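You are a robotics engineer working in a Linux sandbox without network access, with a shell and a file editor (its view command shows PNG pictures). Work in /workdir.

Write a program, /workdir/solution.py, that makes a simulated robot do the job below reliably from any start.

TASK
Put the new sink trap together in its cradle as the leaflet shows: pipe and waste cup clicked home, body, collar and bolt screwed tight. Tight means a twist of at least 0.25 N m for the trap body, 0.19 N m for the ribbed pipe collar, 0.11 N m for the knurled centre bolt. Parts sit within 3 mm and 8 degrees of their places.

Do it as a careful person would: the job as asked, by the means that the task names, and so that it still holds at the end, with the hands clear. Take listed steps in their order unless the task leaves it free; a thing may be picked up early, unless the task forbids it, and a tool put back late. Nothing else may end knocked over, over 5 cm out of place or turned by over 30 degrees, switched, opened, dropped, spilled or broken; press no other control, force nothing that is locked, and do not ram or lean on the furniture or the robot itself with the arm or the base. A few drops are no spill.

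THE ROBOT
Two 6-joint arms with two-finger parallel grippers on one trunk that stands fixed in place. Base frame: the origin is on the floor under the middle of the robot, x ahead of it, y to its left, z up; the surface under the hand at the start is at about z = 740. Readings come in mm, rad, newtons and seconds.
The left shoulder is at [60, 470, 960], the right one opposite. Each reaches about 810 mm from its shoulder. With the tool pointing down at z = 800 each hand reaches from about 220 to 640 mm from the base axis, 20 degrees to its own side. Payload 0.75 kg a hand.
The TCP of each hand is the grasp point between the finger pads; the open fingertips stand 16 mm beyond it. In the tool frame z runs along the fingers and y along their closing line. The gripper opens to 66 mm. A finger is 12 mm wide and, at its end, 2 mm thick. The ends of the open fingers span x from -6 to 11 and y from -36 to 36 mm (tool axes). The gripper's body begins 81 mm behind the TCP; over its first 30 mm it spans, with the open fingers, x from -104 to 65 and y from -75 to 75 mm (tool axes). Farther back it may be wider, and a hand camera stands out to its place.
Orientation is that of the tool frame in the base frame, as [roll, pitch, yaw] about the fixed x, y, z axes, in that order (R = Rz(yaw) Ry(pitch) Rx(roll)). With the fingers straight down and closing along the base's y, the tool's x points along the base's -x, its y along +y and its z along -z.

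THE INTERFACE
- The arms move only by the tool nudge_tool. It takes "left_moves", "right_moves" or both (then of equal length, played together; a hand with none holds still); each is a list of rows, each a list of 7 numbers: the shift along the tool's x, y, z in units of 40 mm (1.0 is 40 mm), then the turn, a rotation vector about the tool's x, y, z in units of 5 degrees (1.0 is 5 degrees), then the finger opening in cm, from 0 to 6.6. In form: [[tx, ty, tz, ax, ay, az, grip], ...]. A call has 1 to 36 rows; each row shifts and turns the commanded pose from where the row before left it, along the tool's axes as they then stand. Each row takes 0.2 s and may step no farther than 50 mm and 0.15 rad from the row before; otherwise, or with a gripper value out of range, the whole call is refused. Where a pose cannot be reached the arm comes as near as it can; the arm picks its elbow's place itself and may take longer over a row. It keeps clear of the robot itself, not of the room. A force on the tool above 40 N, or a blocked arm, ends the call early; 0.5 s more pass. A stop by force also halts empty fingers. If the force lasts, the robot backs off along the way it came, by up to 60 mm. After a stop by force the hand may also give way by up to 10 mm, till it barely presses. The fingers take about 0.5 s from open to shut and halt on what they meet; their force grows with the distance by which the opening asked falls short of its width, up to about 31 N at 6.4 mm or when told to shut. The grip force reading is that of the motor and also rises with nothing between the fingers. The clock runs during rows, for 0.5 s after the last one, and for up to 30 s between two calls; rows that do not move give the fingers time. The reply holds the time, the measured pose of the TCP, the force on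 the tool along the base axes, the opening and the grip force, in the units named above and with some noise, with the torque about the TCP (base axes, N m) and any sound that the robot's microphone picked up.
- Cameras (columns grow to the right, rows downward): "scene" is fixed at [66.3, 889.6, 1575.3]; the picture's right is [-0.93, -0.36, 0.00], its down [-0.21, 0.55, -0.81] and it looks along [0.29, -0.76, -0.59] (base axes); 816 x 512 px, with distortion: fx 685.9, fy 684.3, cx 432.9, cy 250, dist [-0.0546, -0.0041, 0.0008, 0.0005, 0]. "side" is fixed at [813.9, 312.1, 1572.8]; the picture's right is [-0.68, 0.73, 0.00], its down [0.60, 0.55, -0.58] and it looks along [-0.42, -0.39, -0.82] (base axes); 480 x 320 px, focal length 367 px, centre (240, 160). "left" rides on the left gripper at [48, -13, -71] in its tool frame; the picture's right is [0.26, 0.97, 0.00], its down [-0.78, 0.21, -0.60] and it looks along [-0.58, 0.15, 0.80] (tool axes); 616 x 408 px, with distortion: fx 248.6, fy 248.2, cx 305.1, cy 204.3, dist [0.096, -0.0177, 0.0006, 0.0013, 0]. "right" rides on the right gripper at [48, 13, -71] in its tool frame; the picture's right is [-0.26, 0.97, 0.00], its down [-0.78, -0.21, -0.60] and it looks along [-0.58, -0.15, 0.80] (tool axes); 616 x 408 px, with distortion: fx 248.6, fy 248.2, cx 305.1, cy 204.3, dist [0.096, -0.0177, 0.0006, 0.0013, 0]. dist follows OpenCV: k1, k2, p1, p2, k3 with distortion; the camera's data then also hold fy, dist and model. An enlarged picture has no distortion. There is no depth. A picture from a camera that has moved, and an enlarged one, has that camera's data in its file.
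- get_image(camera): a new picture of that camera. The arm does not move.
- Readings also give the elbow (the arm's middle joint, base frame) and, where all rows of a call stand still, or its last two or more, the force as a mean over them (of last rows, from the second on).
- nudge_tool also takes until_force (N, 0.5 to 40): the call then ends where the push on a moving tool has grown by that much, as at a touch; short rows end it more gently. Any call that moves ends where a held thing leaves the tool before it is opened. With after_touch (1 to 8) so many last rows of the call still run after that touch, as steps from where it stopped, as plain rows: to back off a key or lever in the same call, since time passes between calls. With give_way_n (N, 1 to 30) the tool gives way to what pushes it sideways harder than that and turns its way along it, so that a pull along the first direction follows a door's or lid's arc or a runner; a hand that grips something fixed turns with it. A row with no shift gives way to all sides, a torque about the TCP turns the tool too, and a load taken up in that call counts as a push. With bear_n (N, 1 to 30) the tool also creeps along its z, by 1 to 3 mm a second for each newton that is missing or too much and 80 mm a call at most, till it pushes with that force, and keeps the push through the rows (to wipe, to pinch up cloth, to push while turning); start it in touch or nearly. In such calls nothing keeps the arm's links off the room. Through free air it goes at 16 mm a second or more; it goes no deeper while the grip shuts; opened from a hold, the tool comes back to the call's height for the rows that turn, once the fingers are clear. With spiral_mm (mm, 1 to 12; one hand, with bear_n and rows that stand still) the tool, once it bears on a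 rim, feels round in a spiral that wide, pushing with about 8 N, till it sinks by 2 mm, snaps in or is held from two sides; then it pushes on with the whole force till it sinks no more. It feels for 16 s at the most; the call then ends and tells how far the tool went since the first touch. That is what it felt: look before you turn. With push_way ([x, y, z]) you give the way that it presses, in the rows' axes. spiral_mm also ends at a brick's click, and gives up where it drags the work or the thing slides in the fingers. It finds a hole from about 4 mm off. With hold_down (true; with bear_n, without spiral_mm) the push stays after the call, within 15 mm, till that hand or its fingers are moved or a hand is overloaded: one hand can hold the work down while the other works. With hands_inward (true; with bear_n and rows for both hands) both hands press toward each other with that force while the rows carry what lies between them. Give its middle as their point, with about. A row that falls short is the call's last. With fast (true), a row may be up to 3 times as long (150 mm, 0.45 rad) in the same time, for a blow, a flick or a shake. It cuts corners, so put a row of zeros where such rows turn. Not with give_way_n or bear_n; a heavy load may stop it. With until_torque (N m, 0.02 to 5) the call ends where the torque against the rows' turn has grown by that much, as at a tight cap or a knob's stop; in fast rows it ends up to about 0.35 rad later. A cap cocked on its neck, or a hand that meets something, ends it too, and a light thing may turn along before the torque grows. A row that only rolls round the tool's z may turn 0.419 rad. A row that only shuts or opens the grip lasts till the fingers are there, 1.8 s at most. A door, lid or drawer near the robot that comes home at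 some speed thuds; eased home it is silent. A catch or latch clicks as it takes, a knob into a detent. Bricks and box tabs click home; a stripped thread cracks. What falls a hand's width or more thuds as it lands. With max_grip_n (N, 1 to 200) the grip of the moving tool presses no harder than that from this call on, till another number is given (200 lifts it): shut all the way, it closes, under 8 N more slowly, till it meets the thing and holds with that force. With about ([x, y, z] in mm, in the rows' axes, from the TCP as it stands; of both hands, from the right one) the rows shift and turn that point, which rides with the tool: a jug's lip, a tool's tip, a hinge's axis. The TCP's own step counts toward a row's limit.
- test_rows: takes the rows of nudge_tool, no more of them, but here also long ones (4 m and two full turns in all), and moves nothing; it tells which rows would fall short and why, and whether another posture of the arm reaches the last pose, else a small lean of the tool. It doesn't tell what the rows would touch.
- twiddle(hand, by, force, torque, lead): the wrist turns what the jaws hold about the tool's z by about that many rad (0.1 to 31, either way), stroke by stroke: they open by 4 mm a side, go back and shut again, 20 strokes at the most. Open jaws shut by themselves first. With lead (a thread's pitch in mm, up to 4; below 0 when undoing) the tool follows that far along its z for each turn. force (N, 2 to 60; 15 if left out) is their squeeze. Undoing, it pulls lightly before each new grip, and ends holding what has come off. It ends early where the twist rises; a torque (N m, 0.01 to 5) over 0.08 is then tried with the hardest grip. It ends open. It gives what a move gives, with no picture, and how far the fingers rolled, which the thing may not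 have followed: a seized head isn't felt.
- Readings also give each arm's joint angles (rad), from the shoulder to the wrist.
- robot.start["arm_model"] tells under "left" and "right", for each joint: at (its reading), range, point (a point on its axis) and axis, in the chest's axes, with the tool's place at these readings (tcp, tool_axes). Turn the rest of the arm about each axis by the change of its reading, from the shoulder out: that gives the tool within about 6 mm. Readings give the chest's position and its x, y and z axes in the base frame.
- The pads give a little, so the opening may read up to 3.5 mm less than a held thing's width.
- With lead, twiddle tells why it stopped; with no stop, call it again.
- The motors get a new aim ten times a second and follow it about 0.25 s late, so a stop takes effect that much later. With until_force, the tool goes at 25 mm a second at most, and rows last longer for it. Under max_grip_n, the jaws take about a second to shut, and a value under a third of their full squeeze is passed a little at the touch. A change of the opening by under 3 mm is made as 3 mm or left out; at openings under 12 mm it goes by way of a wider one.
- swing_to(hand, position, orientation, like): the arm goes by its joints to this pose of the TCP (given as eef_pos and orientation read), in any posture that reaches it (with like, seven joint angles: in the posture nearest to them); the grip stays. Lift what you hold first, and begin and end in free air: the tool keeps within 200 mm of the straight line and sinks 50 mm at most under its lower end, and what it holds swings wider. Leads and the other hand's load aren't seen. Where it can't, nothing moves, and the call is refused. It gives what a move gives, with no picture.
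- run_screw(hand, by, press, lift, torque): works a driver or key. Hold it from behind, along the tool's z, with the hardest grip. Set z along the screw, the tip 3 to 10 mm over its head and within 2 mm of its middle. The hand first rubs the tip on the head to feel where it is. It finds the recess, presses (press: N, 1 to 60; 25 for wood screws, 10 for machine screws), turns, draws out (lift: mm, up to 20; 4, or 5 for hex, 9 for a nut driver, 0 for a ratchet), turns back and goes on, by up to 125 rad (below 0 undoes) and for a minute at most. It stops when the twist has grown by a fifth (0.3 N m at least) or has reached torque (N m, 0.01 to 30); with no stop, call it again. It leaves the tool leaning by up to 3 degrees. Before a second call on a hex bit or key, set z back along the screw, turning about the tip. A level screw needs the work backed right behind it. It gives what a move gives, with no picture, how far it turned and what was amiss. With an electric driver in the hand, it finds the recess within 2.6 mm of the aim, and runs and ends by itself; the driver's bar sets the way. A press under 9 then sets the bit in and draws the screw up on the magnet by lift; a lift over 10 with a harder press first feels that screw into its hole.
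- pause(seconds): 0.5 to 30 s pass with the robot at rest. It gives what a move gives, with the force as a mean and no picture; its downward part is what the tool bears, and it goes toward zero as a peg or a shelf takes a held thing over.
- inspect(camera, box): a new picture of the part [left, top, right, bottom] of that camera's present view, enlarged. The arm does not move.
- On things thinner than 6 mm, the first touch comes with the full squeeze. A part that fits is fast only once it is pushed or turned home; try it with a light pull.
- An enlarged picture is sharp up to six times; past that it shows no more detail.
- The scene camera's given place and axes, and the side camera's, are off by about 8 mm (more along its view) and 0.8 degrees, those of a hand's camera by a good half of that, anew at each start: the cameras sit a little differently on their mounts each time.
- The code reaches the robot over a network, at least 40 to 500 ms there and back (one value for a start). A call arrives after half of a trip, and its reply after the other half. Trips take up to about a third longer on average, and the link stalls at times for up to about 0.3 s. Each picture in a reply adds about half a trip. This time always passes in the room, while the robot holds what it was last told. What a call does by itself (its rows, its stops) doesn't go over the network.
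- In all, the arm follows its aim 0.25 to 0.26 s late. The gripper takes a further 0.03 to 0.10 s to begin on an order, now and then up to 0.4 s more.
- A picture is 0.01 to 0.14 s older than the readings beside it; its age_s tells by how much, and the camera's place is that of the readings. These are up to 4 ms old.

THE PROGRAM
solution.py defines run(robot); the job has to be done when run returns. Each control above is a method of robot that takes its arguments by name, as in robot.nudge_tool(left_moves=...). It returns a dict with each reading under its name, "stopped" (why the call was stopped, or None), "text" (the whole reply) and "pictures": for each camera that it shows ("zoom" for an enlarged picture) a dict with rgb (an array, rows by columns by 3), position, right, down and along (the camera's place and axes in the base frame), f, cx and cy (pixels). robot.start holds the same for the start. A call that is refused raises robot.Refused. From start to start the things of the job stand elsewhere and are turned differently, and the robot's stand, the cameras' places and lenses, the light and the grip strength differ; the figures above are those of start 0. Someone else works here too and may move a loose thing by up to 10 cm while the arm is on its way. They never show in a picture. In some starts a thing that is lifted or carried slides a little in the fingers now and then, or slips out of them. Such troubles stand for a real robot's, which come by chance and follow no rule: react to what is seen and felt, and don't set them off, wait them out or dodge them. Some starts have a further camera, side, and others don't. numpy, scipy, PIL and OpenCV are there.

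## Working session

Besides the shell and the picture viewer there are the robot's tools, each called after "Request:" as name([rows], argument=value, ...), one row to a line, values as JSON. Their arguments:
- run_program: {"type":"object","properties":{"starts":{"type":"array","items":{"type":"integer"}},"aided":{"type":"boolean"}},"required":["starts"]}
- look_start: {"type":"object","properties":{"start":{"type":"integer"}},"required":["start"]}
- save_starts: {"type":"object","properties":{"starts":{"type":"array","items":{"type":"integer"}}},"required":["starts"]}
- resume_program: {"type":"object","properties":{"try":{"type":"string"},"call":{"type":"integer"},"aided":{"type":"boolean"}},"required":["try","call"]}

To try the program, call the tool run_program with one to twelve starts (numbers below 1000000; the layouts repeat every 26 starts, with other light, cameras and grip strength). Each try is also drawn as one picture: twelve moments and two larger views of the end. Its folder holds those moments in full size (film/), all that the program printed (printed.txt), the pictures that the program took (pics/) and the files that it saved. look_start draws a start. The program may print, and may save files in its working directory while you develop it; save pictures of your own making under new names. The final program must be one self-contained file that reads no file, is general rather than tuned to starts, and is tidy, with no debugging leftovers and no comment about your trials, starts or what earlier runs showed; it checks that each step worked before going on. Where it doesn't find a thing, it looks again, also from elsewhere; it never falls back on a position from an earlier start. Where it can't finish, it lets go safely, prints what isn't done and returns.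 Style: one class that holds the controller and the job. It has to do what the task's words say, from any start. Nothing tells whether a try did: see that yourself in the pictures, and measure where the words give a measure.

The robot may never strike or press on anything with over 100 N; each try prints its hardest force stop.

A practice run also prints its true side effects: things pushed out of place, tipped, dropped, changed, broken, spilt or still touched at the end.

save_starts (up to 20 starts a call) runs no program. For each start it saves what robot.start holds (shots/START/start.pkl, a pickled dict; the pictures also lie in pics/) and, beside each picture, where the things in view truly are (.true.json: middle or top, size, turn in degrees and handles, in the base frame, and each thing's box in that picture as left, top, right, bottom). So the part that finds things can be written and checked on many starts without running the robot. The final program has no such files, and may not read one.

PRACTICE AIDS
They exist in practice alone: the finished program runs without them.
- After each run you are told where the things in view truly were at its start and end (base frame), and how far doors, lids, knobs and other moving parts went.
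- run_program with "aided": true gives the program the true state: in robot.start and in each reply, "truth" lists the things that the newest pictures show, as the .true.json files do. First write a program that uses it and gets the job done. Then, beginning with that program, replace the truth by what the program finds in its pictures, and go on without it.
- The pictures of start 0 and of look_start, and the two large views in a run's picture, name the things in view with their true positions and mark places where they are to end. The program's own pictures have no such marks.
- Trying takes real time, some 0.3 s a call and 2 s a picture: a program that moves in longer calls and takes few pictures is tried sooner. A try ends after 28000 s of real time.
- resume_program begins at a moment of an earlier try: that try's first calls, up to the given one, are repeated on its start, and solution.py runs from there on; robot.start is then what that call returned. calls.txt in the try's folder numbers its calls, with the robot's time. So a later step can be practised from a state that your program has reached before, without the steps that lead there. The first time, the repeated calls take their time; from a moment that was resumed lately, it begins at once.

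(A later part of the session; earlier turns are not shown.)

```bash
cd /workdir && cat src/i_job.py
```

```text
    # -------- handling

    def check(self, camera, name):
        """Whether a close picture shows a part about where it is believed to be."""
        return self.see(self.look(camera, self.corners(name)), name)

    def look_at_trap(self, camera, name):
        """A close picture of a part at the trap, from which the trap is placed anew."""
        points = np.r_[self.corners('trap'), self.corners(name)]
        view = self.look(camera, points[points[:, 2] > self.where(name)[2, 3] - 90], 16)
        self.loosen_board(0.3)
        self.loosen('trap', (0.3, 0.3, 0.05), 0.15)
        if not self.see(view, 'trap'):
            doubt = self.doubt.copy()
            self.loosen_board(4)
            self.loosen('trap', (0, 0, 2), 0)
            if not self.see(view, 'trap', 0.6):
                self.doubt = doubt
        return view

    def check_at_trap(self, camera, name):
        return self.see(self.look_at_trap(camera, name), name)

    def close_on(self, hand, name):
        """Grip a part, gently at first if the other hand holds the work, and check that it is between the fingers."""
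        width = PARTS[name].width
        if self.arms[OTHER[hand]].opening == 0:
            self.set_fingers(hand, 0, 5)
        self.set_fingers(hand, 0)
        if name == 'washer':
            self.set_fingers(hand, 0, SOFT_GRIP)
        if not max(width - 4, 1) < self.arms[hand].gap < width + (2 if name in BY_THE_WALL else 4):
            raise Setback(f'the fingers did not close on the {name}')

    def release(self, hand):
        """Note that a hand no longer holds its part."""
        arm = self.arms[hand]
        name, at = arm.held, self.where(arm.held)
        arm.held, self.solids[name] = None, SHAPES[name]
        self.assume(name, at, freedom(1.5, 3, 2 * (name == 'body')))

    def open_from(self, hand, name):
        """Ease off and let go of a part."""
        arm = self.arms[hand]
        if arm.held:
            self.release(hand)
        self.bear(hand, self.tool(hand)[None], 0)
        self.set_fingers(hand, 13 if name in BY_THE_WALL else self.opening(name))
        arm.aim = arm.q + slack(arm.q, arm.sides)

    def withdraw(self, hand):
        self.glide(hand, self.stand_off(self.tool(hand)), relax=True)

    def take(self, hand, name, grip):
        """Pick a part up with a grip, unless a close look shows that it lies otherwise than was planned for."""
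        arm = self.arms[hand]
        arm.opening = self.opening(name)
        self.travel(hand, self.stand_off(self.frames[name] @ grip), rest=2)
        self.loosen(name, (2, 2, 0.5), 1 if lean(self.frames[name]) < 2 * DEG else 5, 3 * (name == 'body'))
        for share in (0.35, 0):
            if not self.check(hand, name):
                raise Setback(f'the {name} is not where it was')
            if np.isinf(self.handling_costs(hand, name, self.frames[name], grip[None], self.obstacles([name]))[0]):
                return
            self.glide(hand, self.stand_off(self.frames[name] @ grip, share), 8, rest=2)
        if not self.settle(hand, self.frames[name] @ grip):
            raise Setback(f'the fingers did not get round the {name}')
        self.close_on(hand, name)
        self.assume(name, inverse(self.tool(hand)) @ self.frames[name], freedom(1.5, 4, 3 * (name == 'body')))
        arm.held = name
        if name == 'washer':
            self.solids[name] = placed(SHAPES[name], inverse(self.frames[name]) @ SQUASHED @ self.frames[name])
        self.glide(hand, shifted(self.tool(hand), 30 * Z))
        if not self.check(hand, name):
            raise Setback(f'the {name} did not come up')

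    def placing(self, hand, name, at=None):
        """The turn about its own axis with which the held part is best brought to a pose or onto the trap, and what
        speaks against it."""
        at, rise = self.drop_off(name) if at is None else (at, 30)
        spins = spun(Z, np.r_[0, 3, -3] * DEG if name == 'body' else AZIMUTHS)
        grips = spins @ inverse(self.frames[name])
        costs = self.handling_costs(hand, name, at, grips, self.obstacles(), rise, leniency=3)
        best = 0 if name == 'body' and np.isfinite(costs[0]) else costs.argmin()
        return Record(spin=spins[best], cost=costs[best])

    def put_down(self, hand, name, planned=None):
        """Set the held part down on the board, in the pose planned for it or in the one that suits best."""
        at = planned
        if at is None or not np.isfinite(self.placing(hand, name, at).cost):
            at = min(self.stops(name), key=lambda stop: self.placing(hand, name, stop).cost, default=None)
        if at is None or not np.isfinite(self.placing(hand, name, at).cost):
            raise Setback(f'there is no place for the {name}')
        at = at @ self.placing(hand, name, at).spin
        self.travel(hand, shifted(at, 25 * Z) @ inverse(self.frames[name]), rest=2)
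        self.loosen(name, 0.5, 2, 1 * (name == 'body'))
        self.see(self.look(hand), 'board')
        if not self.check(hand, name):
            raise Setback(f'the {name} has left the hand')
        self.glide(hand, shifted(at, 7 * Z) @ inverse(self.frames[name]), 5)
        foot = self.where(name)[:3, 3] - (self.corners(name)[:, 2].min() - BOARD_Z + 1) * Z
        self.lower(hand, self.frames[name][:3, 3], foot, 20)
        self.open_from(hand, name)
        self.withdraw(hand)
        if not self.check(hand, name):
            raise Setback(f'the {name} did not stay where it was put')

    def fetch(self, name, aside=False):
        """Get a part into a hand so that it can be fitted, or only set it aside."""
        stop = None
        for _ in range(10):
            hand = self.holder(name)
            if hand and not aside and stop is None and np.isfinite(self.placing(hand, name).cost):
                return
            if hand:
                self.put_down(hand, name, stop)
                if aside:
                    return
            if name not in self.frames:
                raise Setback(f'the {name} is not to be found')
            plan = self.plan(name, aside)
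            if plan.cost > HARD and not aside and self.unblock(name, plan.cost):
                continue
            if not np.isfinite(plan.cost):
                raise Setback(f'there is no way to take the {name}')
            stop = plan.stop
            self.failed_grips.append((name, plan.hand, plan.grip[:3, 2]))
            self.take(plan.hand, name, plan.grip)
            self.failed_grips.pop()
        raise Setback(f'the {name} could not be taken')

    def set_aside(self, name):
        self.persist(lambda: self.fetch(name, aside=True), name)

    def unblock(self, name, cost):
        """Set aside a neighbour that makes a part hard to handle, if there is one."""
        places = np.array([self.where(thing)[:2, 3] for thing in (name, 'trap')])
        for other in self.things(but=[name, 'trap']):
            if (norm(self.where(other)[:2, 3] - places).min() < 130
                    and self.plan(name, ignored=[other]).cost < cost - 2 * DETOUR
                    and self.plan(other, aside=True).cost < cost):
                self.set_aside(other)
                return True
        return False

    def clear_the_way(self):
        """While the trap is still low, set aside what the spout would hit and what would be hard to get at later."""
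        for name in list(PARTS)[2:]:
            if name in self.frames:
                corners = carry(inverse(self.frames['trap']), self.corners(name))
                hit = ((norm(corners[:, :2]) < 74) & (corners[:, 2] > 55)).any()
                cost = np.inf if hit else self.plan(name, ignored=parts_before(name), ahead=True).cost
                if cost > HARD and self.plan(name, aside=True).cost < cost - DETOUR:
                    self.set_aside(name)

    # -------- fitting

    def offset(self, name):
        """How high a part's foot is on the trap's axis, how far beside it, and how much the part leans."""
        local = inverse(self.frames['trap']) @ self.where(name)
        return local[2, 3], norm(local[:2, 3]), lean(local)

    def engaged(self, name):
        """Whether a part is so far on its way that it only needs pushing or turning."""
        (height, beside, tilt), part = self.offset(name), PARTS[name]
        if name in ('seal', 'washer') and height + SHAPES[name][0].radius * np.sin(tilt) > part.entry:
            return False
        return beside < 6 and tilt < 25 * DEG and part.seat - 4 < height < part.entry + 12

    def seated(self, name):
        height, beside, tilt = self.offset(name)
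        return abs(height - PARTS[name].seat) < 1.3 and beside < 2.5 and tilt < 2.5 * DEG

    def approach(self, hand, name, tools):
        """Bring a hand to the first of the poses it will work in at the trap, and the other to watch from the side."""
        self.travel(hand, tools[0], rest=2, relax=True)
        busy = [solid for q in self.posture(hand, np.array(tools)) for solid in self.arm_solids(hand, q, OPEN)]
        self.face(OTHER[hand], self.on_axis(name, PARTS[name].drop)[:3, 3], 260, 17 * DEG, busy, make_way=False)

    def hold_cup(self, hand, hold):
        """Grip the cup from the side."""
        def tool():
            return self.on_axis(None, STEADYING) @ hold

        self.arms[hand].opening = OPEN
        self.travel(hand, self.backed(tool(), 55), rest=2)
        for back in (25, 0):
            self.look_at_trap(hand, 'trap')
            self.glide(hand, self.backed(tool(), back), 8, rest=2)
        self.settle(hand, tool())
        self.close_on(hand, 'cup')
        self.follow(hand, self.arms[hand].q[None], rest=0, relax=True)

    def check_beside(self, hand, name):
        """Check a part at the trap with the other hand's camera, else with the hand's own."""
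        return any(self.check_at_trap(camera, name) for camera in (OTHER[hand], hand))

    def insert(self, hand, name):
        """Line the held part up over the trap, lower it in and let go."""
        part, watcher = PARTS[name], OTHER[hand]
        spin = self.placing(hand, name).spin

        def tool_at(height):
            return self.on_axis(name, height) @ spin @ inverse(self.frames[name])

        def lower_to(height, gate):
            return self.lower(hand, self.frames[name][:3, 3], self.on_axis(name, height)[:3, 3], gate)

        self.approach(hand, name, [tool_at(part.entry + 24), tool_at(part.drop), self.stand_off(tool_at(part.entry))])
        for attempt in range(4):
            self.loosen(name, 1, 3, 2 * (name == 'body'))
            if not any([self.check_at_trap(camera, name) for camera in (hand, watcher)]):
                raise Setback(f'the {name} has left the hand')
            self.glide(hand, tool_at(part.entry + (4 if attempt else 8)), 5, rest=2)
            self.loosen(name, 0.2, 0.3)
            self.check_beside(hand, name)
            if name in BY_THE_WALL:
                # The fingertips have to stay above the rim, or they would push it over as they open.
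                tips = carry(inverse(self.frames[name]), [(-2, 0, 16), (8, 0, 16)])[:, 2].min()
                if lower_to(part.entry + 1.2 - tips, 0) < 1.3 + 0.5 * attempt:
                    break
            else:
                height = max(part.drop, part.entry - 6)
                lower_to(height, part.entry - height)
                self.loosen(name, 0.7, 2)
                if self.check_beside(hand, name) and np.less(self.offset(name)[:2], (part.entry - 1.5, 3)).all():
                    lower_to(part.drop, COLLAR_LIP - part.drop if name == 'collar' else 99)
                    break
            self.glide(hand, shifted(self.tool(hand), 3 * Z), 5, rest=2)
        else:
            raise Setback(f'the {name} does not go in')
        self.open_from(hand, name)
        self.withdraw(hand)
        self.confirm(hand, name, part.rest)

    def confirm(self, hand, name, expected):
        if not (self.find_on_trap(name, (OTHER[hand], hand), expected) and self.engaged(name)):
            raise Setback(f'the {name} is not on its way to its seat')

    def find_on_trap(self, name, cameras, expected, least=0.45):
        """Whether a part is to be seen on the trap, at the height expected or at any other, or askew."""
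        part, spin = PARTS[name], 3 * (name == 'body')
        yaw = spun(Z, heading(self.where(name)[:3, 0]) - heading(self.on_axis(name, 0)[:3, 0]))
        self.assume(name, self.on_axis(name, expected) @ yaw, freedom((0.7, 0.7, 1), 1, spin))
        views = [self.look_at_trap(camera, name) for camera in cameras]

        def guesses():
            loose = freedom((1, 1, 3.5), 6, 2 * spin)
            yield self.on_axis(name, expected) @ yaw, 0.4 * loose, 0.01
            for height in np.arange(part.seat, part.entry + 4, 7):
                yield self.on_axis(name, height) @ yaw, loose, 0.03
            askew = [self.on_axis(None, height) @ attitudes(SHAPES[name][0], 12, 58)
                     for height in np.arange(part.entry, part.seat - 14, -3.5)[:9]]
            finds = scan(SHAPES[name][:1], views, np.concatenate(askew), 20)
            for _, at, _ in sorted(finds, key=lambda find: -find[0])[:24]:
                yield at, freedom(3, 8), 0.05

        self.best_guess(name, views, guesses(), part.clear - 0.03)
        return any([self.see(view, name, least) for view in views])

    def tamp(self, name, wider):
        """Push a part that hangs askew down to its seat with both fingertips, opened wider than usual by so much.
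        The gasket can only catch on the cup's flat rim, and is pinched into line with the cup instead."""
        part, top, up = PARTS[name], SHAPES[name][0].corners[:, 1].max(), self.where(name)[:3, 2]
        pinch, gap = name == 'gasket', min(TAMPING[name] + wider, OPEN)
        tips = np.array([3, 0, 10] if pinch else [8, 0, 16])
        poses = spun(Z, AZIMUTHS) @ tool_axes(0, np.arange(10, 56, 5)[:, None] * DEG) @ pose(-tips)

        def ends():
            heights = self.offset(name)[0] + top + 15, part.seat + (0 if pinch else top + 1)
            return [self.on_axis(None, height) for height in heights]

        high, low = ends()
        costs = np.array([sum(self.awkwardness(hand, at @ poses, min(gap + 6, OPEN), self.obstacles([name]), -2)
                              for at in (high, low)) for hand in HANDS])
        costs += 12 * ((low @ poses)[..., :3, 1] @ unit(np.cross(Z, up))) ** 2
        if not np.isfinite(costs.min()):
            raise Setback(f'there is no room to work on the {name}')
        side, *index = np.unravel_index(costs.argmin(), costs.shape)
        hand, tool = HANDS[side], poses[tuple(index)]
        self.arms[hand].opening = gap
        self.approach(hand, name, [shifted(high @ tool, 15 * Z), low @ tool, self.stand_off(high @ tool)])
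        self.check_at_trap(hand, name)
        high, low = ends()
        self.glide(hand, high @ tool, 5, rest=2)
        self.lower(hand, tips, low[:3, 3], high[2, 3] - low[2, 3] - 8)
        if pinch:
            self.set_fingers(hand, 0, 8)
            self.set_fingers(hand, OPEN)
        self.glide(hand, high @ tool, 5)
        self.withdraw(hand)
        self.confirm(hand, name, part.seat)

    def press(self, hand, name):
        """Push a gripped part down, a little harder each time, till all has clicked home that should have."""
        goal, force = shifted(self.tool(hand), -1.5 * Z), 2
        while self.clicks < clicks_due(name) and force < 26:
            force += 2
            self.bear(hand, np.array([goal, goal]), force)
        if force > 2:
            self.bear(hand, np.array([goal, goal]), np.array([force / 2, 1]))
        return self.clicks >= clicks_due(name)

    def stroke(self, hand, name, angle, enough, careful):
        """Turn a gripped part clockwise by an angle; whether two readings in a row showed enough twist on the way."""
        part, start, at = PARTS[name], self.tool(hand), self.on_axis(name, self.offset(name)[0])
        done, twists = 0.0, [0.0, 0.0]
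        self.bear(hand, start[None], 4)
        while (done < angle - 1e-6 or twists[-1] > enough) and np.mean(twists[-2:]) <= enough:
            step = (1 if twists[-1] > enough else 3 if twists[-1] > 0.08 else 7.5) * DEG if careful else angle - done
            angles = -np.linspace(done, done + step, int(step / (6 * DEG)) + 2)[1:]
            path = [shifted(turned(start, a * at[:3, 2], at[:3, 3]), part.pitch * a / (2 * np.pi) * Z) for a in angles]
            if not self.bear(hand, np.array(path), 4):
                raise Setback(f'the hand was held up while turning the {name}')
            done += step
            torque = self.reply[hand + '_ft_torque'][2]
            twists.append(torque - np.median(self.idle_torques))
            if twists[-1] < 0.06:
                self.idle_torques.append(torque)
        change = turn_vector(self.tool(hand) @ inverse(start))[2]
        self.frames[name] = self.frames[name] @ pose(part.pitch * change / (2 * np.pi) * Z, turn(change * Z))
        self.loosen(name, 0.15, 0.2, 2 * (name == 'body'))
        return np.mean(twists[-2:]) > enough

    def screw(self, hand, name, grips, twist):
        """Screw a part down, stroke by stroke; whether it came to a twist. It stops if a click comes undone, and
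        gives a part that hangs above its thread only one stroke, to shake it down."""
        part, angle, clicks = PARTS[name], (len(grips) - 1) * AZIMUTHS[1], self.clicks
        for count in range(int(1.6 * (self.offset(name)[0] - part.seat) / part.pitch * 2 * np.pi / angle) + 8):
            left = self.offset(name)[0] - part.seat - part.pitch * angle / (2 * np.pi)
            tight = self.stroke(hand, name, angle, with_surplus(twist), careful=left < 0.4 + 0.27 * part.pitch)
            if tight or self.clicks < clicks or self.offset(name)[0] > part.rest + 4:
                return tight
            self.open_from(hand, name)
            tools = self.on_axis(None, self.offset(name)[0]) @ grips[::-1]
            self.follow(hand, self.posture(hand, tools), rest=2)
            if count % 3 == 1:
                self.loosen(name, (0.2, 0.2, 0.6), 0.3)
                if not self.check_beside(hand, name):
                    raise Setback(f'the {name} is not on its thread')
            if self.arms[OTHER[hand]].opening == 0:
                self.settle(hand, self.on_axis(None, self.offset(name)[0]) @ grips[0], 0.8)
            self.close_on(hand, name)
        return False

    def fasten(self, name, twist, steady=False):
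        """Take a part that rests on the trap, and click it home or screw it down to a twist, if need be with the cup
        held steady."""
        plans = [self.sweep(hand, name, hold) for hand in HANDS
                 for hold in (self.cup_holds(OTHER[hand]) if steady else [None])]
        plan = min(plans, key=lambda plan: plan.cost, default=Record(cost=np.inf))
        if not np.isfinite(plan.cost):
            raise Setback(f'there is no room to work on the {name}')
        hand, other, grips, at = plan.hand, OTHER[plan.hand], plan.grips, self.on_axis(None, self.offset(name)[0])
        self.arms[hand].opening = self.opening(name)
        if steady:
            self.hold_cup(other, plan.hold.pose)
            self.travel(hand, self.stand_off(at @ grips[0]), make_way=False, rest=2)
        else:
            self.approach(hand, name, np.r_[self.stand_off(at @ grips[[0, -1]]), at @ grips[::3]])
        self.check_at_trap(hand, name)
        tool = self.on_axis(None, self.offset(name)[0]) @ grips[0]
        self.glide(hand, tool, 8, rest=2)
        self.settle(hand, tool, 0.8 if steady else 1.2)
        self.close_on(hand, name)
        tight = name in CLICKED or self.screw(hand, name, grips, twist)
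        if steady:
            self.set_fingers(other, OPEN)
        home = name in ('body', 'collar') or self.press(hand, name)
        self.open_from(hand, name)
        self.withdraw(hand)
        if steady:
            self.glide(other, self.backed(self.tool(other), 55), relax=True)
        self.confirm(hand, name, PARTS[name].seat)
        if not (tight and home):
            raise Setback(f'the {name} did not become fast')

    def join(self, name):
        """Make a part that sits in its place a piece of the trap."""
        if not self.seated(name):
            raise Setback(f'the {name} is not in its place')
        yaw = heading((inverse(self.frames['trap']) @ self.frames.pop(name))[:3, 0])
        self.solids['trap'] = self.solids['trap'] + placed(SHAPES[name], pose(PARTS[name].seat * Z, turn(yaw * Z)))
        self.done.append(name)
        self.clicks = min(self.clicks, clicks_due(name))

    def install(self, name):
        """Do whatever is still to be done about a part."""
        if name not in self.frames or self.holder(name) or not self.engaged(name):
            self.fetch(name)
            self.insert(self.holder(name), name)
        if name in TAMPING:
            for wider in (0, 1.5, -1):
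                if not self.seated(name):
                    self.tamp(name, wider)
        else:
            if name == 'bolt':
                self.fasten(name, SNUG)
            self.fasten(name, PARTS[name].twist, steady=name == 'bolt')
        self.join(name)

    # -------- setbacks, and the job as a whole

    def back_off(self, hand):
        """Let go of what a hand doesn't carry, and draw it back from whatever it is close to."""
        arm = self.arms[hand]
        if arm.held and arm.gap < max(PARTS[arm.held].width - 8, 1):
            self.release(hand)
        if not arm.held and arm.opening == 0:
            self.bear(hand, self.tool(hand)[None], 0)
            self.set_fingers(hand, arm.gap + 12)
        if self.room(hand, arm.q[None]).min() < 15:
            tool = self.tool(hand)
            self.glide(hand, shifted(tool, 35 * Z) if arm.held else self.stand_off(tool), relax=True)

    def regain(self, hand, name):
        """Place a part anew that may have slid or pivoted in the fingers; if that isn't plain to see, lay it down."""
        held, pads, down = self.frames[name], np.array([3, 0, PARTS[name].depth]), -self.tool(hand)[2, :3]
        loose = inverse(leverage(held, pads)) @ np.diag((3, 0.7, 3, 2 * DEG, 6 * DEG, 3 * DEG))
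        guesses = [(shifted(turned(held, angle * DEG * Y, pads), slide * down), loose, 0.001 * abs(angle))
                   for angle in (0, 14, -14, 28, -28, 42, -42) for slide in (0, 7)]
        view = self.look(hand, self.corners(name), 20)
        if self.best_guess(name, [view], guesses, PARTS[name].clear) > 0.48 and self.see(view, name):
            return
        self.assume(name, held, freedom(4, 10))
        for stop in sorted(self.stops(name), key=lambda stop: self.placing(hand, name, stop).cost)[:3]:
            above = shifted(stop, 15 * Z) @ self.placing(hand, name, stop).spin
            if self.reach(hand, above @ inverse(self.frames[name])):
                self.open_from(hand, name)
                self.withdraw(hand)
                return

    def locate(self, name):
        """See where a part is after a setback: in a hand, on the trap or anywhere else. Whether it was found."""
        if self.holder(name):
            self.regain(self.holder(name), name)
        if self.holder(name):
            return True
        if name in self.frames and parts_before(name) == self.done and self.offset(name)[1] < 60:
            last = self.frames[name]
            for hand, steepness in zip(HANDS, (20, 35)):
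                self.face(hand, self.on_axis(name, PARTS[name].drop)[:3, 3], 260, steepness * DEG)
            if self.find_on_trap(name, HANDS, PARTS[name].rest, PARTS[name].clear - 0.08):
                return True
            self.frames[name] = last
        self.find(name)
        return name in self.frames

    def persist(self, step, name=None):
        """Take a step, with a part if one is named, and try again from wherever a setback leaves things."""
        for attempt in range(12 if name else 2):
            try:
                if attempt:
                    for hand in HANDS:
                        self.back_off(hand)
                    if name and not self.locate(name):
                        break
                return step()
            except (Setback, self.robot.Refused) as setback:
                print(f'Setback: {setback}.')
        raise Setback(f'the {name or "board"} could not be dealt with')

    def stand_down(self):
        """Put down what is held, and take the hands clear."""
        for hand, arm in self.arms.items():
            try:
                self.back_off(hand)
                if arm.held:
                    self.put_down(hand, arm.held)
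                self.travel(hand, PARKED[hand], relax=True)
            except (Setback, self.robot.Refused) as setback:
                print(f'The {hand} hand is not parked: {setback}.')

    def work(self):
        try:
            self.persist(self.take_stock)
            self.clear_the_way()
            for name in PARTS:
                self.persist(lambda: self.install(name), name)
        except (Setback, self.robot.Refused) as setback:
            print(f'Giving up: {setback}.')
        self.stand_down()
        missing = [name for name in PARTS if name not in self.done]
        print('Not done: ' + ', '.join(missing) + '.' if missing else 'The trap is put together.')


def run(robot):
    TrapFitter(robot).work()
```

```bash
cd /workdir && cat src/d_parts.py src/g_job.py
```

```text
# ---------------------------------------------------------------- the things, in mm, each from its foot

TABLE_Z, BOARD_Z = 740.0, 750.0


def ring(outer, inner, height, colour):
    return [lathe([(inner, 0), (outer, 0), (outer, height), (inner, height)], colour)]


def block(low, high, colour, **options):
    plan = [(low[0], low[1]), (high[0], low[1]), (high[0], high[1]), (low[0], high[1])]
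    return prism([(*p, low[2]) for p in plan], [(*p, high[2]) for p in plan], colour, **options)


def fingers(gap):
    """Both fingers at an opening, in the tool's frame."""
    def section(side, z, x0, x1, y0, y1):
        return [(x, side * (gap / 2 + y), z) for x, y in ((x0, y0), (x1, y0), (x1, y1), (x0, y1))]
    return [prism(section(side, -26, -16.2, 16.8, 4.0, 19.4), section(side, 16, -1.9, 8.05, 0.2, 2.0), BLACK,
                  skip=('bottom',)) for side in (1, -1)]


BOWL = [lathe([(0, 0), (29, 0), (29, 40, 'c'), (24.5, 40), (24.5, 45, 'x'), (24.3, 55), (23.6, 56, 'c'),
               (21.4, 56, 'c'), (21.4, 37), (26, 36), (26, 3), (0, 3)], WHITE)]
SHAPES = {
    'seal': ring(29.5, 25.4, 3.5, RED),
    'body': [lathe([(25, 0), (29.5, 0), (29.5, 16, 'c'), (28, 16), (28, 54.3), (20.4, 63), (20.4, 69, 'x'),
                    (20.2, 79), (19.8, 80, 'c'), (16.4, 80, 'c'), (16.4, 60.4), (25, 53)], WHITE),
             lathe([(17.1, 20), (17.1, 44, 'x'), (17.4, 57.4), (17, 58.6, 'c'), (14.4, 58.6, 'c'), (14.4, 20)], WHITE,
                   pose((0, 0, 37.3), turn(90 * DEG * Y)))],
    'pipe': [lathe([(13.4, 0), (14.7, 0), (16, 1.3), (16, 93.7), (14.7, 95), (13.4, 95, 'c')], STEEL)],
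    'washer': ring(20, 16.5, 6.5, BLUE),
    'collar': [lathe([(21, 0), (25.5, 0), (25.5, 21), (24.9, 22.3), (23.6, 22.8), (16.4, 22.8, 'c'), (16.4, 19.7),
                      (21, 19.7)], WHITE)],
    'cup': [lathe([(16.4, 0), (20.5, 0), (20.5, 24.6), (29, 30, 'c'), (29, 44, 'c'), (24.5, 44), (24.5, 47, 'c'),
                   (21.9, 47, 'c'), (21.9, 20), (8, 20), (8, 34, 'c'), (3.5, 34, 'c'), (3.5, 20), (0, 20), (0, 18),
                   (16.4, 18)], WHITE)],
    'gasket': ring(29.5, 25.1, 4.5, BLACK),
    'flange': [lathe([(3.9, 0), (19.6, 0), (21.2, 2, 'c'), (21.2, 12), (30, 12, 'c'), (30, 13.6, 'c'),
                      (20.9, 14.4, 'c'), (19, 2), (3.9, 2, 'c')], CHROME)],
    'bolt': [lathe([(0, 0), (2.1, 0), (2.9, 1), (2.9, 13), (9, 13), (9, 37.8), (7.8, 40, 'c'), (0, 40)], BRASS)],
    'stopper': [lathe([(9.5, 0), (14.2, 0), (14.2, 12), (27, 12), (27, 18.4, 'c'), (20, 21.6), (0, 22), (0, 12),
                       (9.5, 12)], CHROME)],
}

# The parts in the leaflet's order. Each is gripped at a height, across a width, so far along the fingers. Above the
# board, its foot meets the trap at 'entry', is let go at 'drop', comes to rest at 'rest' and ends at 'seat'.
# 'twist' is the torque (N m) that makes a thread tight, and 'clear' the rating at which a find is beyond doubt.
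COLUMNS = ('height', 'width', 'depth', 'entry', 'drop', 'rest', 'seat', 'pitch', 'twist', 'clear')
PARTS = {name: Record(**dict(zip(COLUMNS, row))) for name, row in {
    'seal': (0, 4.1, 16, 56, 56, 40, 40, 0, 0, 0.62),
    'body': (71, 40.8, 6, 56, 53, 53, 43.7, 3, 0.25, 0.62),
    'pipe': (80, 32, 4, 124, 111, 75.5, 74, 0, 0, 0.64),
    'washer': (3, 3.5, 16, 169, 167, 124, 124, 0, 0, 0.62),
    'collar': (13, 51, 8, 169, 140, 121.4, 112.4, 3, 0.19, 0.66),
    'cup': (37, 58, 7, 169, 157, 152.5, 151.2, 0, 0, 0.66),
    'gasket': (1, 4.4, 16, 198, 197.5, 195.2, 195.2, 0, 0, 0.62),
    'flange': (12.8, 60, 10, 198.2, 192, 187.7, 187.7, 0, 0, 0.7),
    'bolt': (33, 18, 9, 189.7, 183.5, 182.6, 176.7, 1, 0.11, 0.62),
    'stopper': (12.2, 54, 9, 216.7, 208, 204.7, 204.7, 0, 0, 0.74),
}.items()}
BY_THE_WALL, CLICKED, REVERSIBLE = ('seal', 'washer', 'gasket'), ('pipe', 'cup'), ('seal', 'pipe', 'washer', 'gasket')
# White parts fade before a pale table, and chrome where it mirrors its background, so they may rate this much lower.
FAINT = {'body': 0.14, 'collar': 0.1, 'cup': 0.1, 'flange': 0.13, 'stopper': 0.14}
# The opening of the fingers with which a part that hangs on the way to its seat is pushed down.
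TAMPING = {'seal': 50.5, 'washer': 33.5, 'gasket': 66, 'flange': 48, 'stopper': 30}
# The cup turns along with the bolt once that is snug (N m), and is then held steady at a height above the board.
SNUG, STEADYING = 0.05, 186.5
# The bolt sinks into the flange. A narrow opening, and a higher grip for turning, keep the fingertips off its edge.
BOLT_OPENING, BOLT_RISE = 28.0, 3.0
# The soft washer is held lightly (N), and is still somewhat narrower along the fingers' closing line.
SOFT_GRIP, SQUASHED = 1.5, np.diag((1, 0.945, 1, 1))
# The collar's lip meets the top of the pipe when its foot is this high.
COLLAR_LIP = 149.3
# The spout has to end in line with the bowl's ribs; the body's thread takes it this far round.
SPOUT, BODY_TURN = -90 * DEG, -1088 * DEG
# The wrist's own friction shows in the torque reading (N m).
IDLE_TORQUE = 0.07
SEARCH_ORDER = ('seal', 'washer', 'body', 'cup', 'pipe', 'collar', 'bolt', 'gasket', 'flange', 'stopper')
TILTS = np.r_[-130:0:10, 0:70:5, 70:140:10] * DEG
AZIMUTHS = np.arange(0, 360, 7.5) * DEG


def parts_before(name):
    return list(PARTS)[:list(PARTS).index(name)]


def with_surplus(twist):
    """The twist to turn a thread to, so that it is tight whatever the readings' ripple."""
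    return twist + min(0.45 * twist, 0.075)


def clicks_due(name):
    """How many parts have clicked home once a part is in its place."""
    return len(set(CLICKED) & {name, *parts_before(name)})


# The board's frame has its origin under the cradle's middle and its long side along y.
BOARD_LOW, BOARD_HIGH = np.array([-210, -360, -10]), np.array([120, 360, 0])
BOARD = [block(BOARD_LOW, BOARD_HIGH, TEAL, skip=('side',), hides=False)]
RAILS = {'seal': (-125, 140, 34, 14), 'washer': (10, 160, 24, 9), 'gasket': (-130, -175, 34, 14)}
RAIL_HEIGHT = 9.0
FITTINGS = ring(46, 30, 20, TEAL) + placed(ring(9, 3.5, 10, TEAL), pose((-5, -160, 0))) + [
    block((x - length, y + side * apart - 2, 0), (x + length, y + side * apart + 2, RAIL_HEIGHT), TEAL, hides=False)
    for x, y, length, apart in RAILS.values() for side in (1, -1)]
# The table, and the room behind the board that is kept free for the leaflet.
SURROUNDINGS = [block((-260, -900, -60), (600, 900, -10), WHITE, hides=False),
                prism([(140, -500, -10), (600, -500, -10), (600, 500, -10), (140, 500, -10)],
                      [(260, -500, 280), (600, -500, 280), (600, 500, 280), (260, 500, 280)], WHITE, hides=False)]

    # -------- finding things

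    def face(self, hand, point, distance, steepness, solids=(), make_way=True):
        """Bring a hand's camera to where it sees a point clear of the fingers, from about so far and so steeply."""
        azimuths, steep, far = np.meshgrid(AZIMUTHS, steepness + np.arange(-20, 21, 10) * DEG, (1, 0.8, 1.25))
        axes = tool_axes(azimuths, np.pi / 2 - steep - (9 if steepness > 30 * DEG else 16) * DEG)
        sight = np.stack([np.cos(azimuths) * np.cos(steep), np.sin(azimuths) * np.cos(steep), -np.sin(steep)], -1)
        tools = shifted(axes, point - distance * far[..., None] * sight - (axes @ self.arms[hand].mount)[..., :3, 3])
        costs = self.awkwardness(hand, tools, OPEN, self.obstacles() + list(solids), least=8) + 10 * np.log(far) ** 2 \
            + 8 * (steep - steepness) ** 2 + wrap(azimuths - heading(point - SHOULDERS[hand][:3, 3])) ** 2
        self.arms[hand].opening = OPEN
        return any(self.reach(hand, tools.reshape(-1, 4, 4)[k], make_way, relax=True)
                   for k in np.argsort(costs, None)[:40:10] if np.isfinite(costs.flat[k]))

    def find_board(self):
        """Find the board by its colour, and from it and the bowl how the cameras truly stand."""
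        views, further = ([self.first_views[camera] for camera in cameras] for cameras in (self.cameras, HANDS))
        self.solids['board'] = BOARD + BOWL
        for steepness in (65, 50, 75):
            self.assume('board', teal_board(views), freedom((25, 25, 0), 0, 2))
            if any([self.see(view, 'board', 0.5) for view in views + further]):
                return
            further = self.view_of(self.frames['board'][:3, 3], 150, steepness * DEG)
            views = [self.look(camera) for camera in self.cameras]
        raise Setback('the board is not in sight')

    def find_bowl(self, views):
        """Whether the views show the bowl in its cradle."""
        self.solids['board'] = BOARD
        self.assume('trap', self.frames['board'], freedom((1.5, 1.5, 0.1), 0.2))
        board, trap = self.slots['board'], self.slots['trap']
        self.doubt[trap] += self.doubt[board]
        self.doubt[:, trap] += self.doubt[:, board]
        if not any([self.see(view, 'trap') for view in views if in_picture(view, self.frames['trap'][:3, 3], 40)]):
            del self.frames['trap']
        return 'trap' in self.frames

    def view_of(self, place, reach, steepness=65 * DEG):
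        """A picture of what lies within a reach (mm) of a place, by the nearer of the free hands that can."""
        for hand in sorted(HANDS, key=lambda hand: norm(place - SHOULDERS[hand][:3, 3])):
            if not self.arms[hand].held and self.face(hand, place, 160 + 2.2 * reach, steepness):
                return [self.look(hand, place + SQUARE * reach, 15)]
        return []

    def overview(self, steepness):
        """Pictures that show the board and the table round it, piece by piece."""
        views = []
        for side in (1, -1):
            for x, y in ((-215, 110), (-70, 110), (75, 110), (75, 320), (-70, 320), (-215, 320)):
                for view in self.view_of(carry(self.frames['board'], (x, y * side, 20)), 110, steepness - 0.001 * x):
                    self.see(self.look(view.camera) if x == -70 else view, 'board')
                    views.append(view)
        return views

    def level_at(self, name, place):
        """The height of what a part would stand on at a place."""
        local = carry(inverse(self.frames['board']), place)[:2]
        if name in RAILS and norm(local - RAILS[name][:2]) < 12:
            return BOARD_Z + RAIL_HEIGHT
        return BOARD_Z if ((local > BOARD_LOW[:2]) & (local < BOARD_HIGH[:2])).all() else TABLE_Z

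    def try_out(self, name, at, views):
        """Fit a part to the first view from a rough pose, standing level if that suits as well, and rate it in all."""
        spin = 10 * (name == 'body')
        self.assume(name, at, freedom(4, 12))
        found, loose = self.compare(views[0], name), freedom(1.5, 3, spin / 2)
        if spin and found.score > 0.25:
            self.assume(name, found.pose @ self.spout_turn(found.pose, views)[0], freedom(3, 6, spin / 2))
            found = self.compare(views[0], name)
        if lean(found.pose) < 35 * DEG:
            middle = carry(found.pose, SHAPES[name][0].middle)
            level = self.level_at(name, middle)
            foot = ground(views[0], project(views[0], middle), level + SHAPES[name][0].middle[2])[0]
            standing = freedom((2, 2, 0.1), 0.1, spin / 2)
            self.assume(name, pose((*foot[:2], level), turn(heading(found.pose[:3, 0]) * Z)), standing)
            upright = self.compare(views[0], name)
            if upright.score > found.score - 0.05:
                found, loose = upright, standing
        self.assume(name, found.pose, loose)
        fits = [found] + [self.compare(view, name) for view in views[1:]]
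        counts = np.array([fit_.seen for fit_ in fits])
        score = counts @ [fit_.score for fit_ in fits] / max(counts.sum(), 0.8)
        if abs(self.corners(name)[:, 2].min() - BOARD_Z) > 18:
            score = 0
        del self.frames[name]
        return Record(score=score, pose=found.pose, loose=loose, views=views)

    def make_out(self, name, views, spots):
        """The trial that suits the views best, of a part in any attitude at any free place near some spots."""
        self.frames.pop(name, None)
        solid, best = SHAPES[name][0], Record(score=0.0)
        taken = [piece for other in self.things() for piece in placed(self.solids[other], self.where(other))]
        middles = [carry(piece.at, piece.middle) for piece in taken]

        def likeliest(finds, count):
            chosen = []
            for _, at, view in sorted(finds, key=lambda find: -find[0]):
                middle = carry(at, solid.middle)
                sight = np.c_[middle + np.outer((-15, 0, 15), unit(view.pose[:3, 3] - middle)), np.zeros(3)]
                if len(chosen) < count and clearance(sight, taken).min() > 9 and \
                        all(norm(middle - other) > 25 for other in middles) and \
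                        all(norm(middle - other[0]) > 40 for other in chosen):
                    chosen.append((middle, at, view))
            return chosen

        def candidates(resting, tilt_ranges):
            """The likeliest places for the part in some attitudes, then the likeliest other attitudes there."""
            places = likeliest([find for view in views for spot in spots[in_picture(self.orient(view), spots, -150)]
                                for find in scan([solid], [view], shifted(resting, spot), 45)], 7)
            yield from places[:3]
            for tilts, (middle, _, view) in itertools.product(tilt_ranges, places):
                poses = shifted(attitudes(solid, *tilts), np.r_[middle[:2], BOARD_Z])
                yield from likeliest(scan([solid], [view], poses, 20 + 0.3 * tilts[0]), 1)

        upright = attitudes(solid, 0, 0), [(10, 40), (65, 105), (150, 180)]
        lying = attitudes(solid, 90, 90)[::2], [(65, 105)]
        for stage in [upright, lying] if solid.middle[2] > 15 else [upright]:
            for middle, at, view in candidates(*stage):
                further = [other for other in views if other is not view and in_picture(other, middle, 40)]
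                further.sort(key=lambda other: unit(middle - other.pose[:3, 3]) @ unit(middle - view.pose[:3, 3]))
                best = max(best, self.try_out(name, at, [view] + further[:2]), key=lambda trial: trial.score)
                if best.score > PARTS[name].clear:
                    break
            if best.score > PARTS[name].clear - 0.1:
                break
        return best

    def recognise(self, name, views, spots):
        """Whether the views show a part near one of the spots; a doubtful find gets a closer look."""
        trial = self.make_out(name, views, spots)
        if 0.4 < trial.score < PARTS[name].clear:
            middle = carry(trial.pose, SHAPES[name][0].middle)
            closer = [view for steepness in (65, 40) for view in self.view_of(middle, 55, steepness * DEG)]
            trial = self.make_out(name, closer, np.array([[*middle[:2], BOARD_Z]]))
        if trial.score < PARTS[name].clear - 0.14:
            return False
        if name in REVERSIBLE and lean(trial.pose) > 90 * DEG:
            trial.pose = trial.pose @ turned(np.eye(4), np.pi * X, SHAPES[name][0].middle)
        self.assume(name, trial.pose, trial.loose)
        for view in trial.views:
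            self.see(view, name)
        return True

    def survey(self, names):
        """Search the whole table for some parts, from other angles if need be."""
        spots = np.stack(np.meshgrid(np.arange(-240, 160, 90), np.arange(-450, 451, 90), 0), -1).reshape(-1, 3)
        for steepness in (62, 48, 72):
            views = self.overview(steepness * DEG)
            if 'trap' in self.frames or self.find_bowl(views):
                names = [name for name in names if not self.recognise(name, views, carry(self.frames['board'], spots))]
                if not names:
                    return
        if 'trap' not in self.frames:
            raise Setback('the bowl is not in its cradle')

    def take_stock(self):
        if 'trap' not in self.frames:
            self.find_board()
        self.survey([name for name in SEARCH_ORDER if name not in self.frames])

    def find(self, name):
        """Search for a part round where it was last, then everywhere."""
        if name in self.frames:
            place = np.r_[self.frames.pop(name)[:2, 3], BOARD_Z]
            spots = place + np.stack(np.meshgrid(*[(-90, 0, 90)] * 2, 0), -1).reshape(-1, 3)
            self.recognise(name, self.view_of(place, 130), spots)
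        if name not in self.frames:
            self.survey([name])
```

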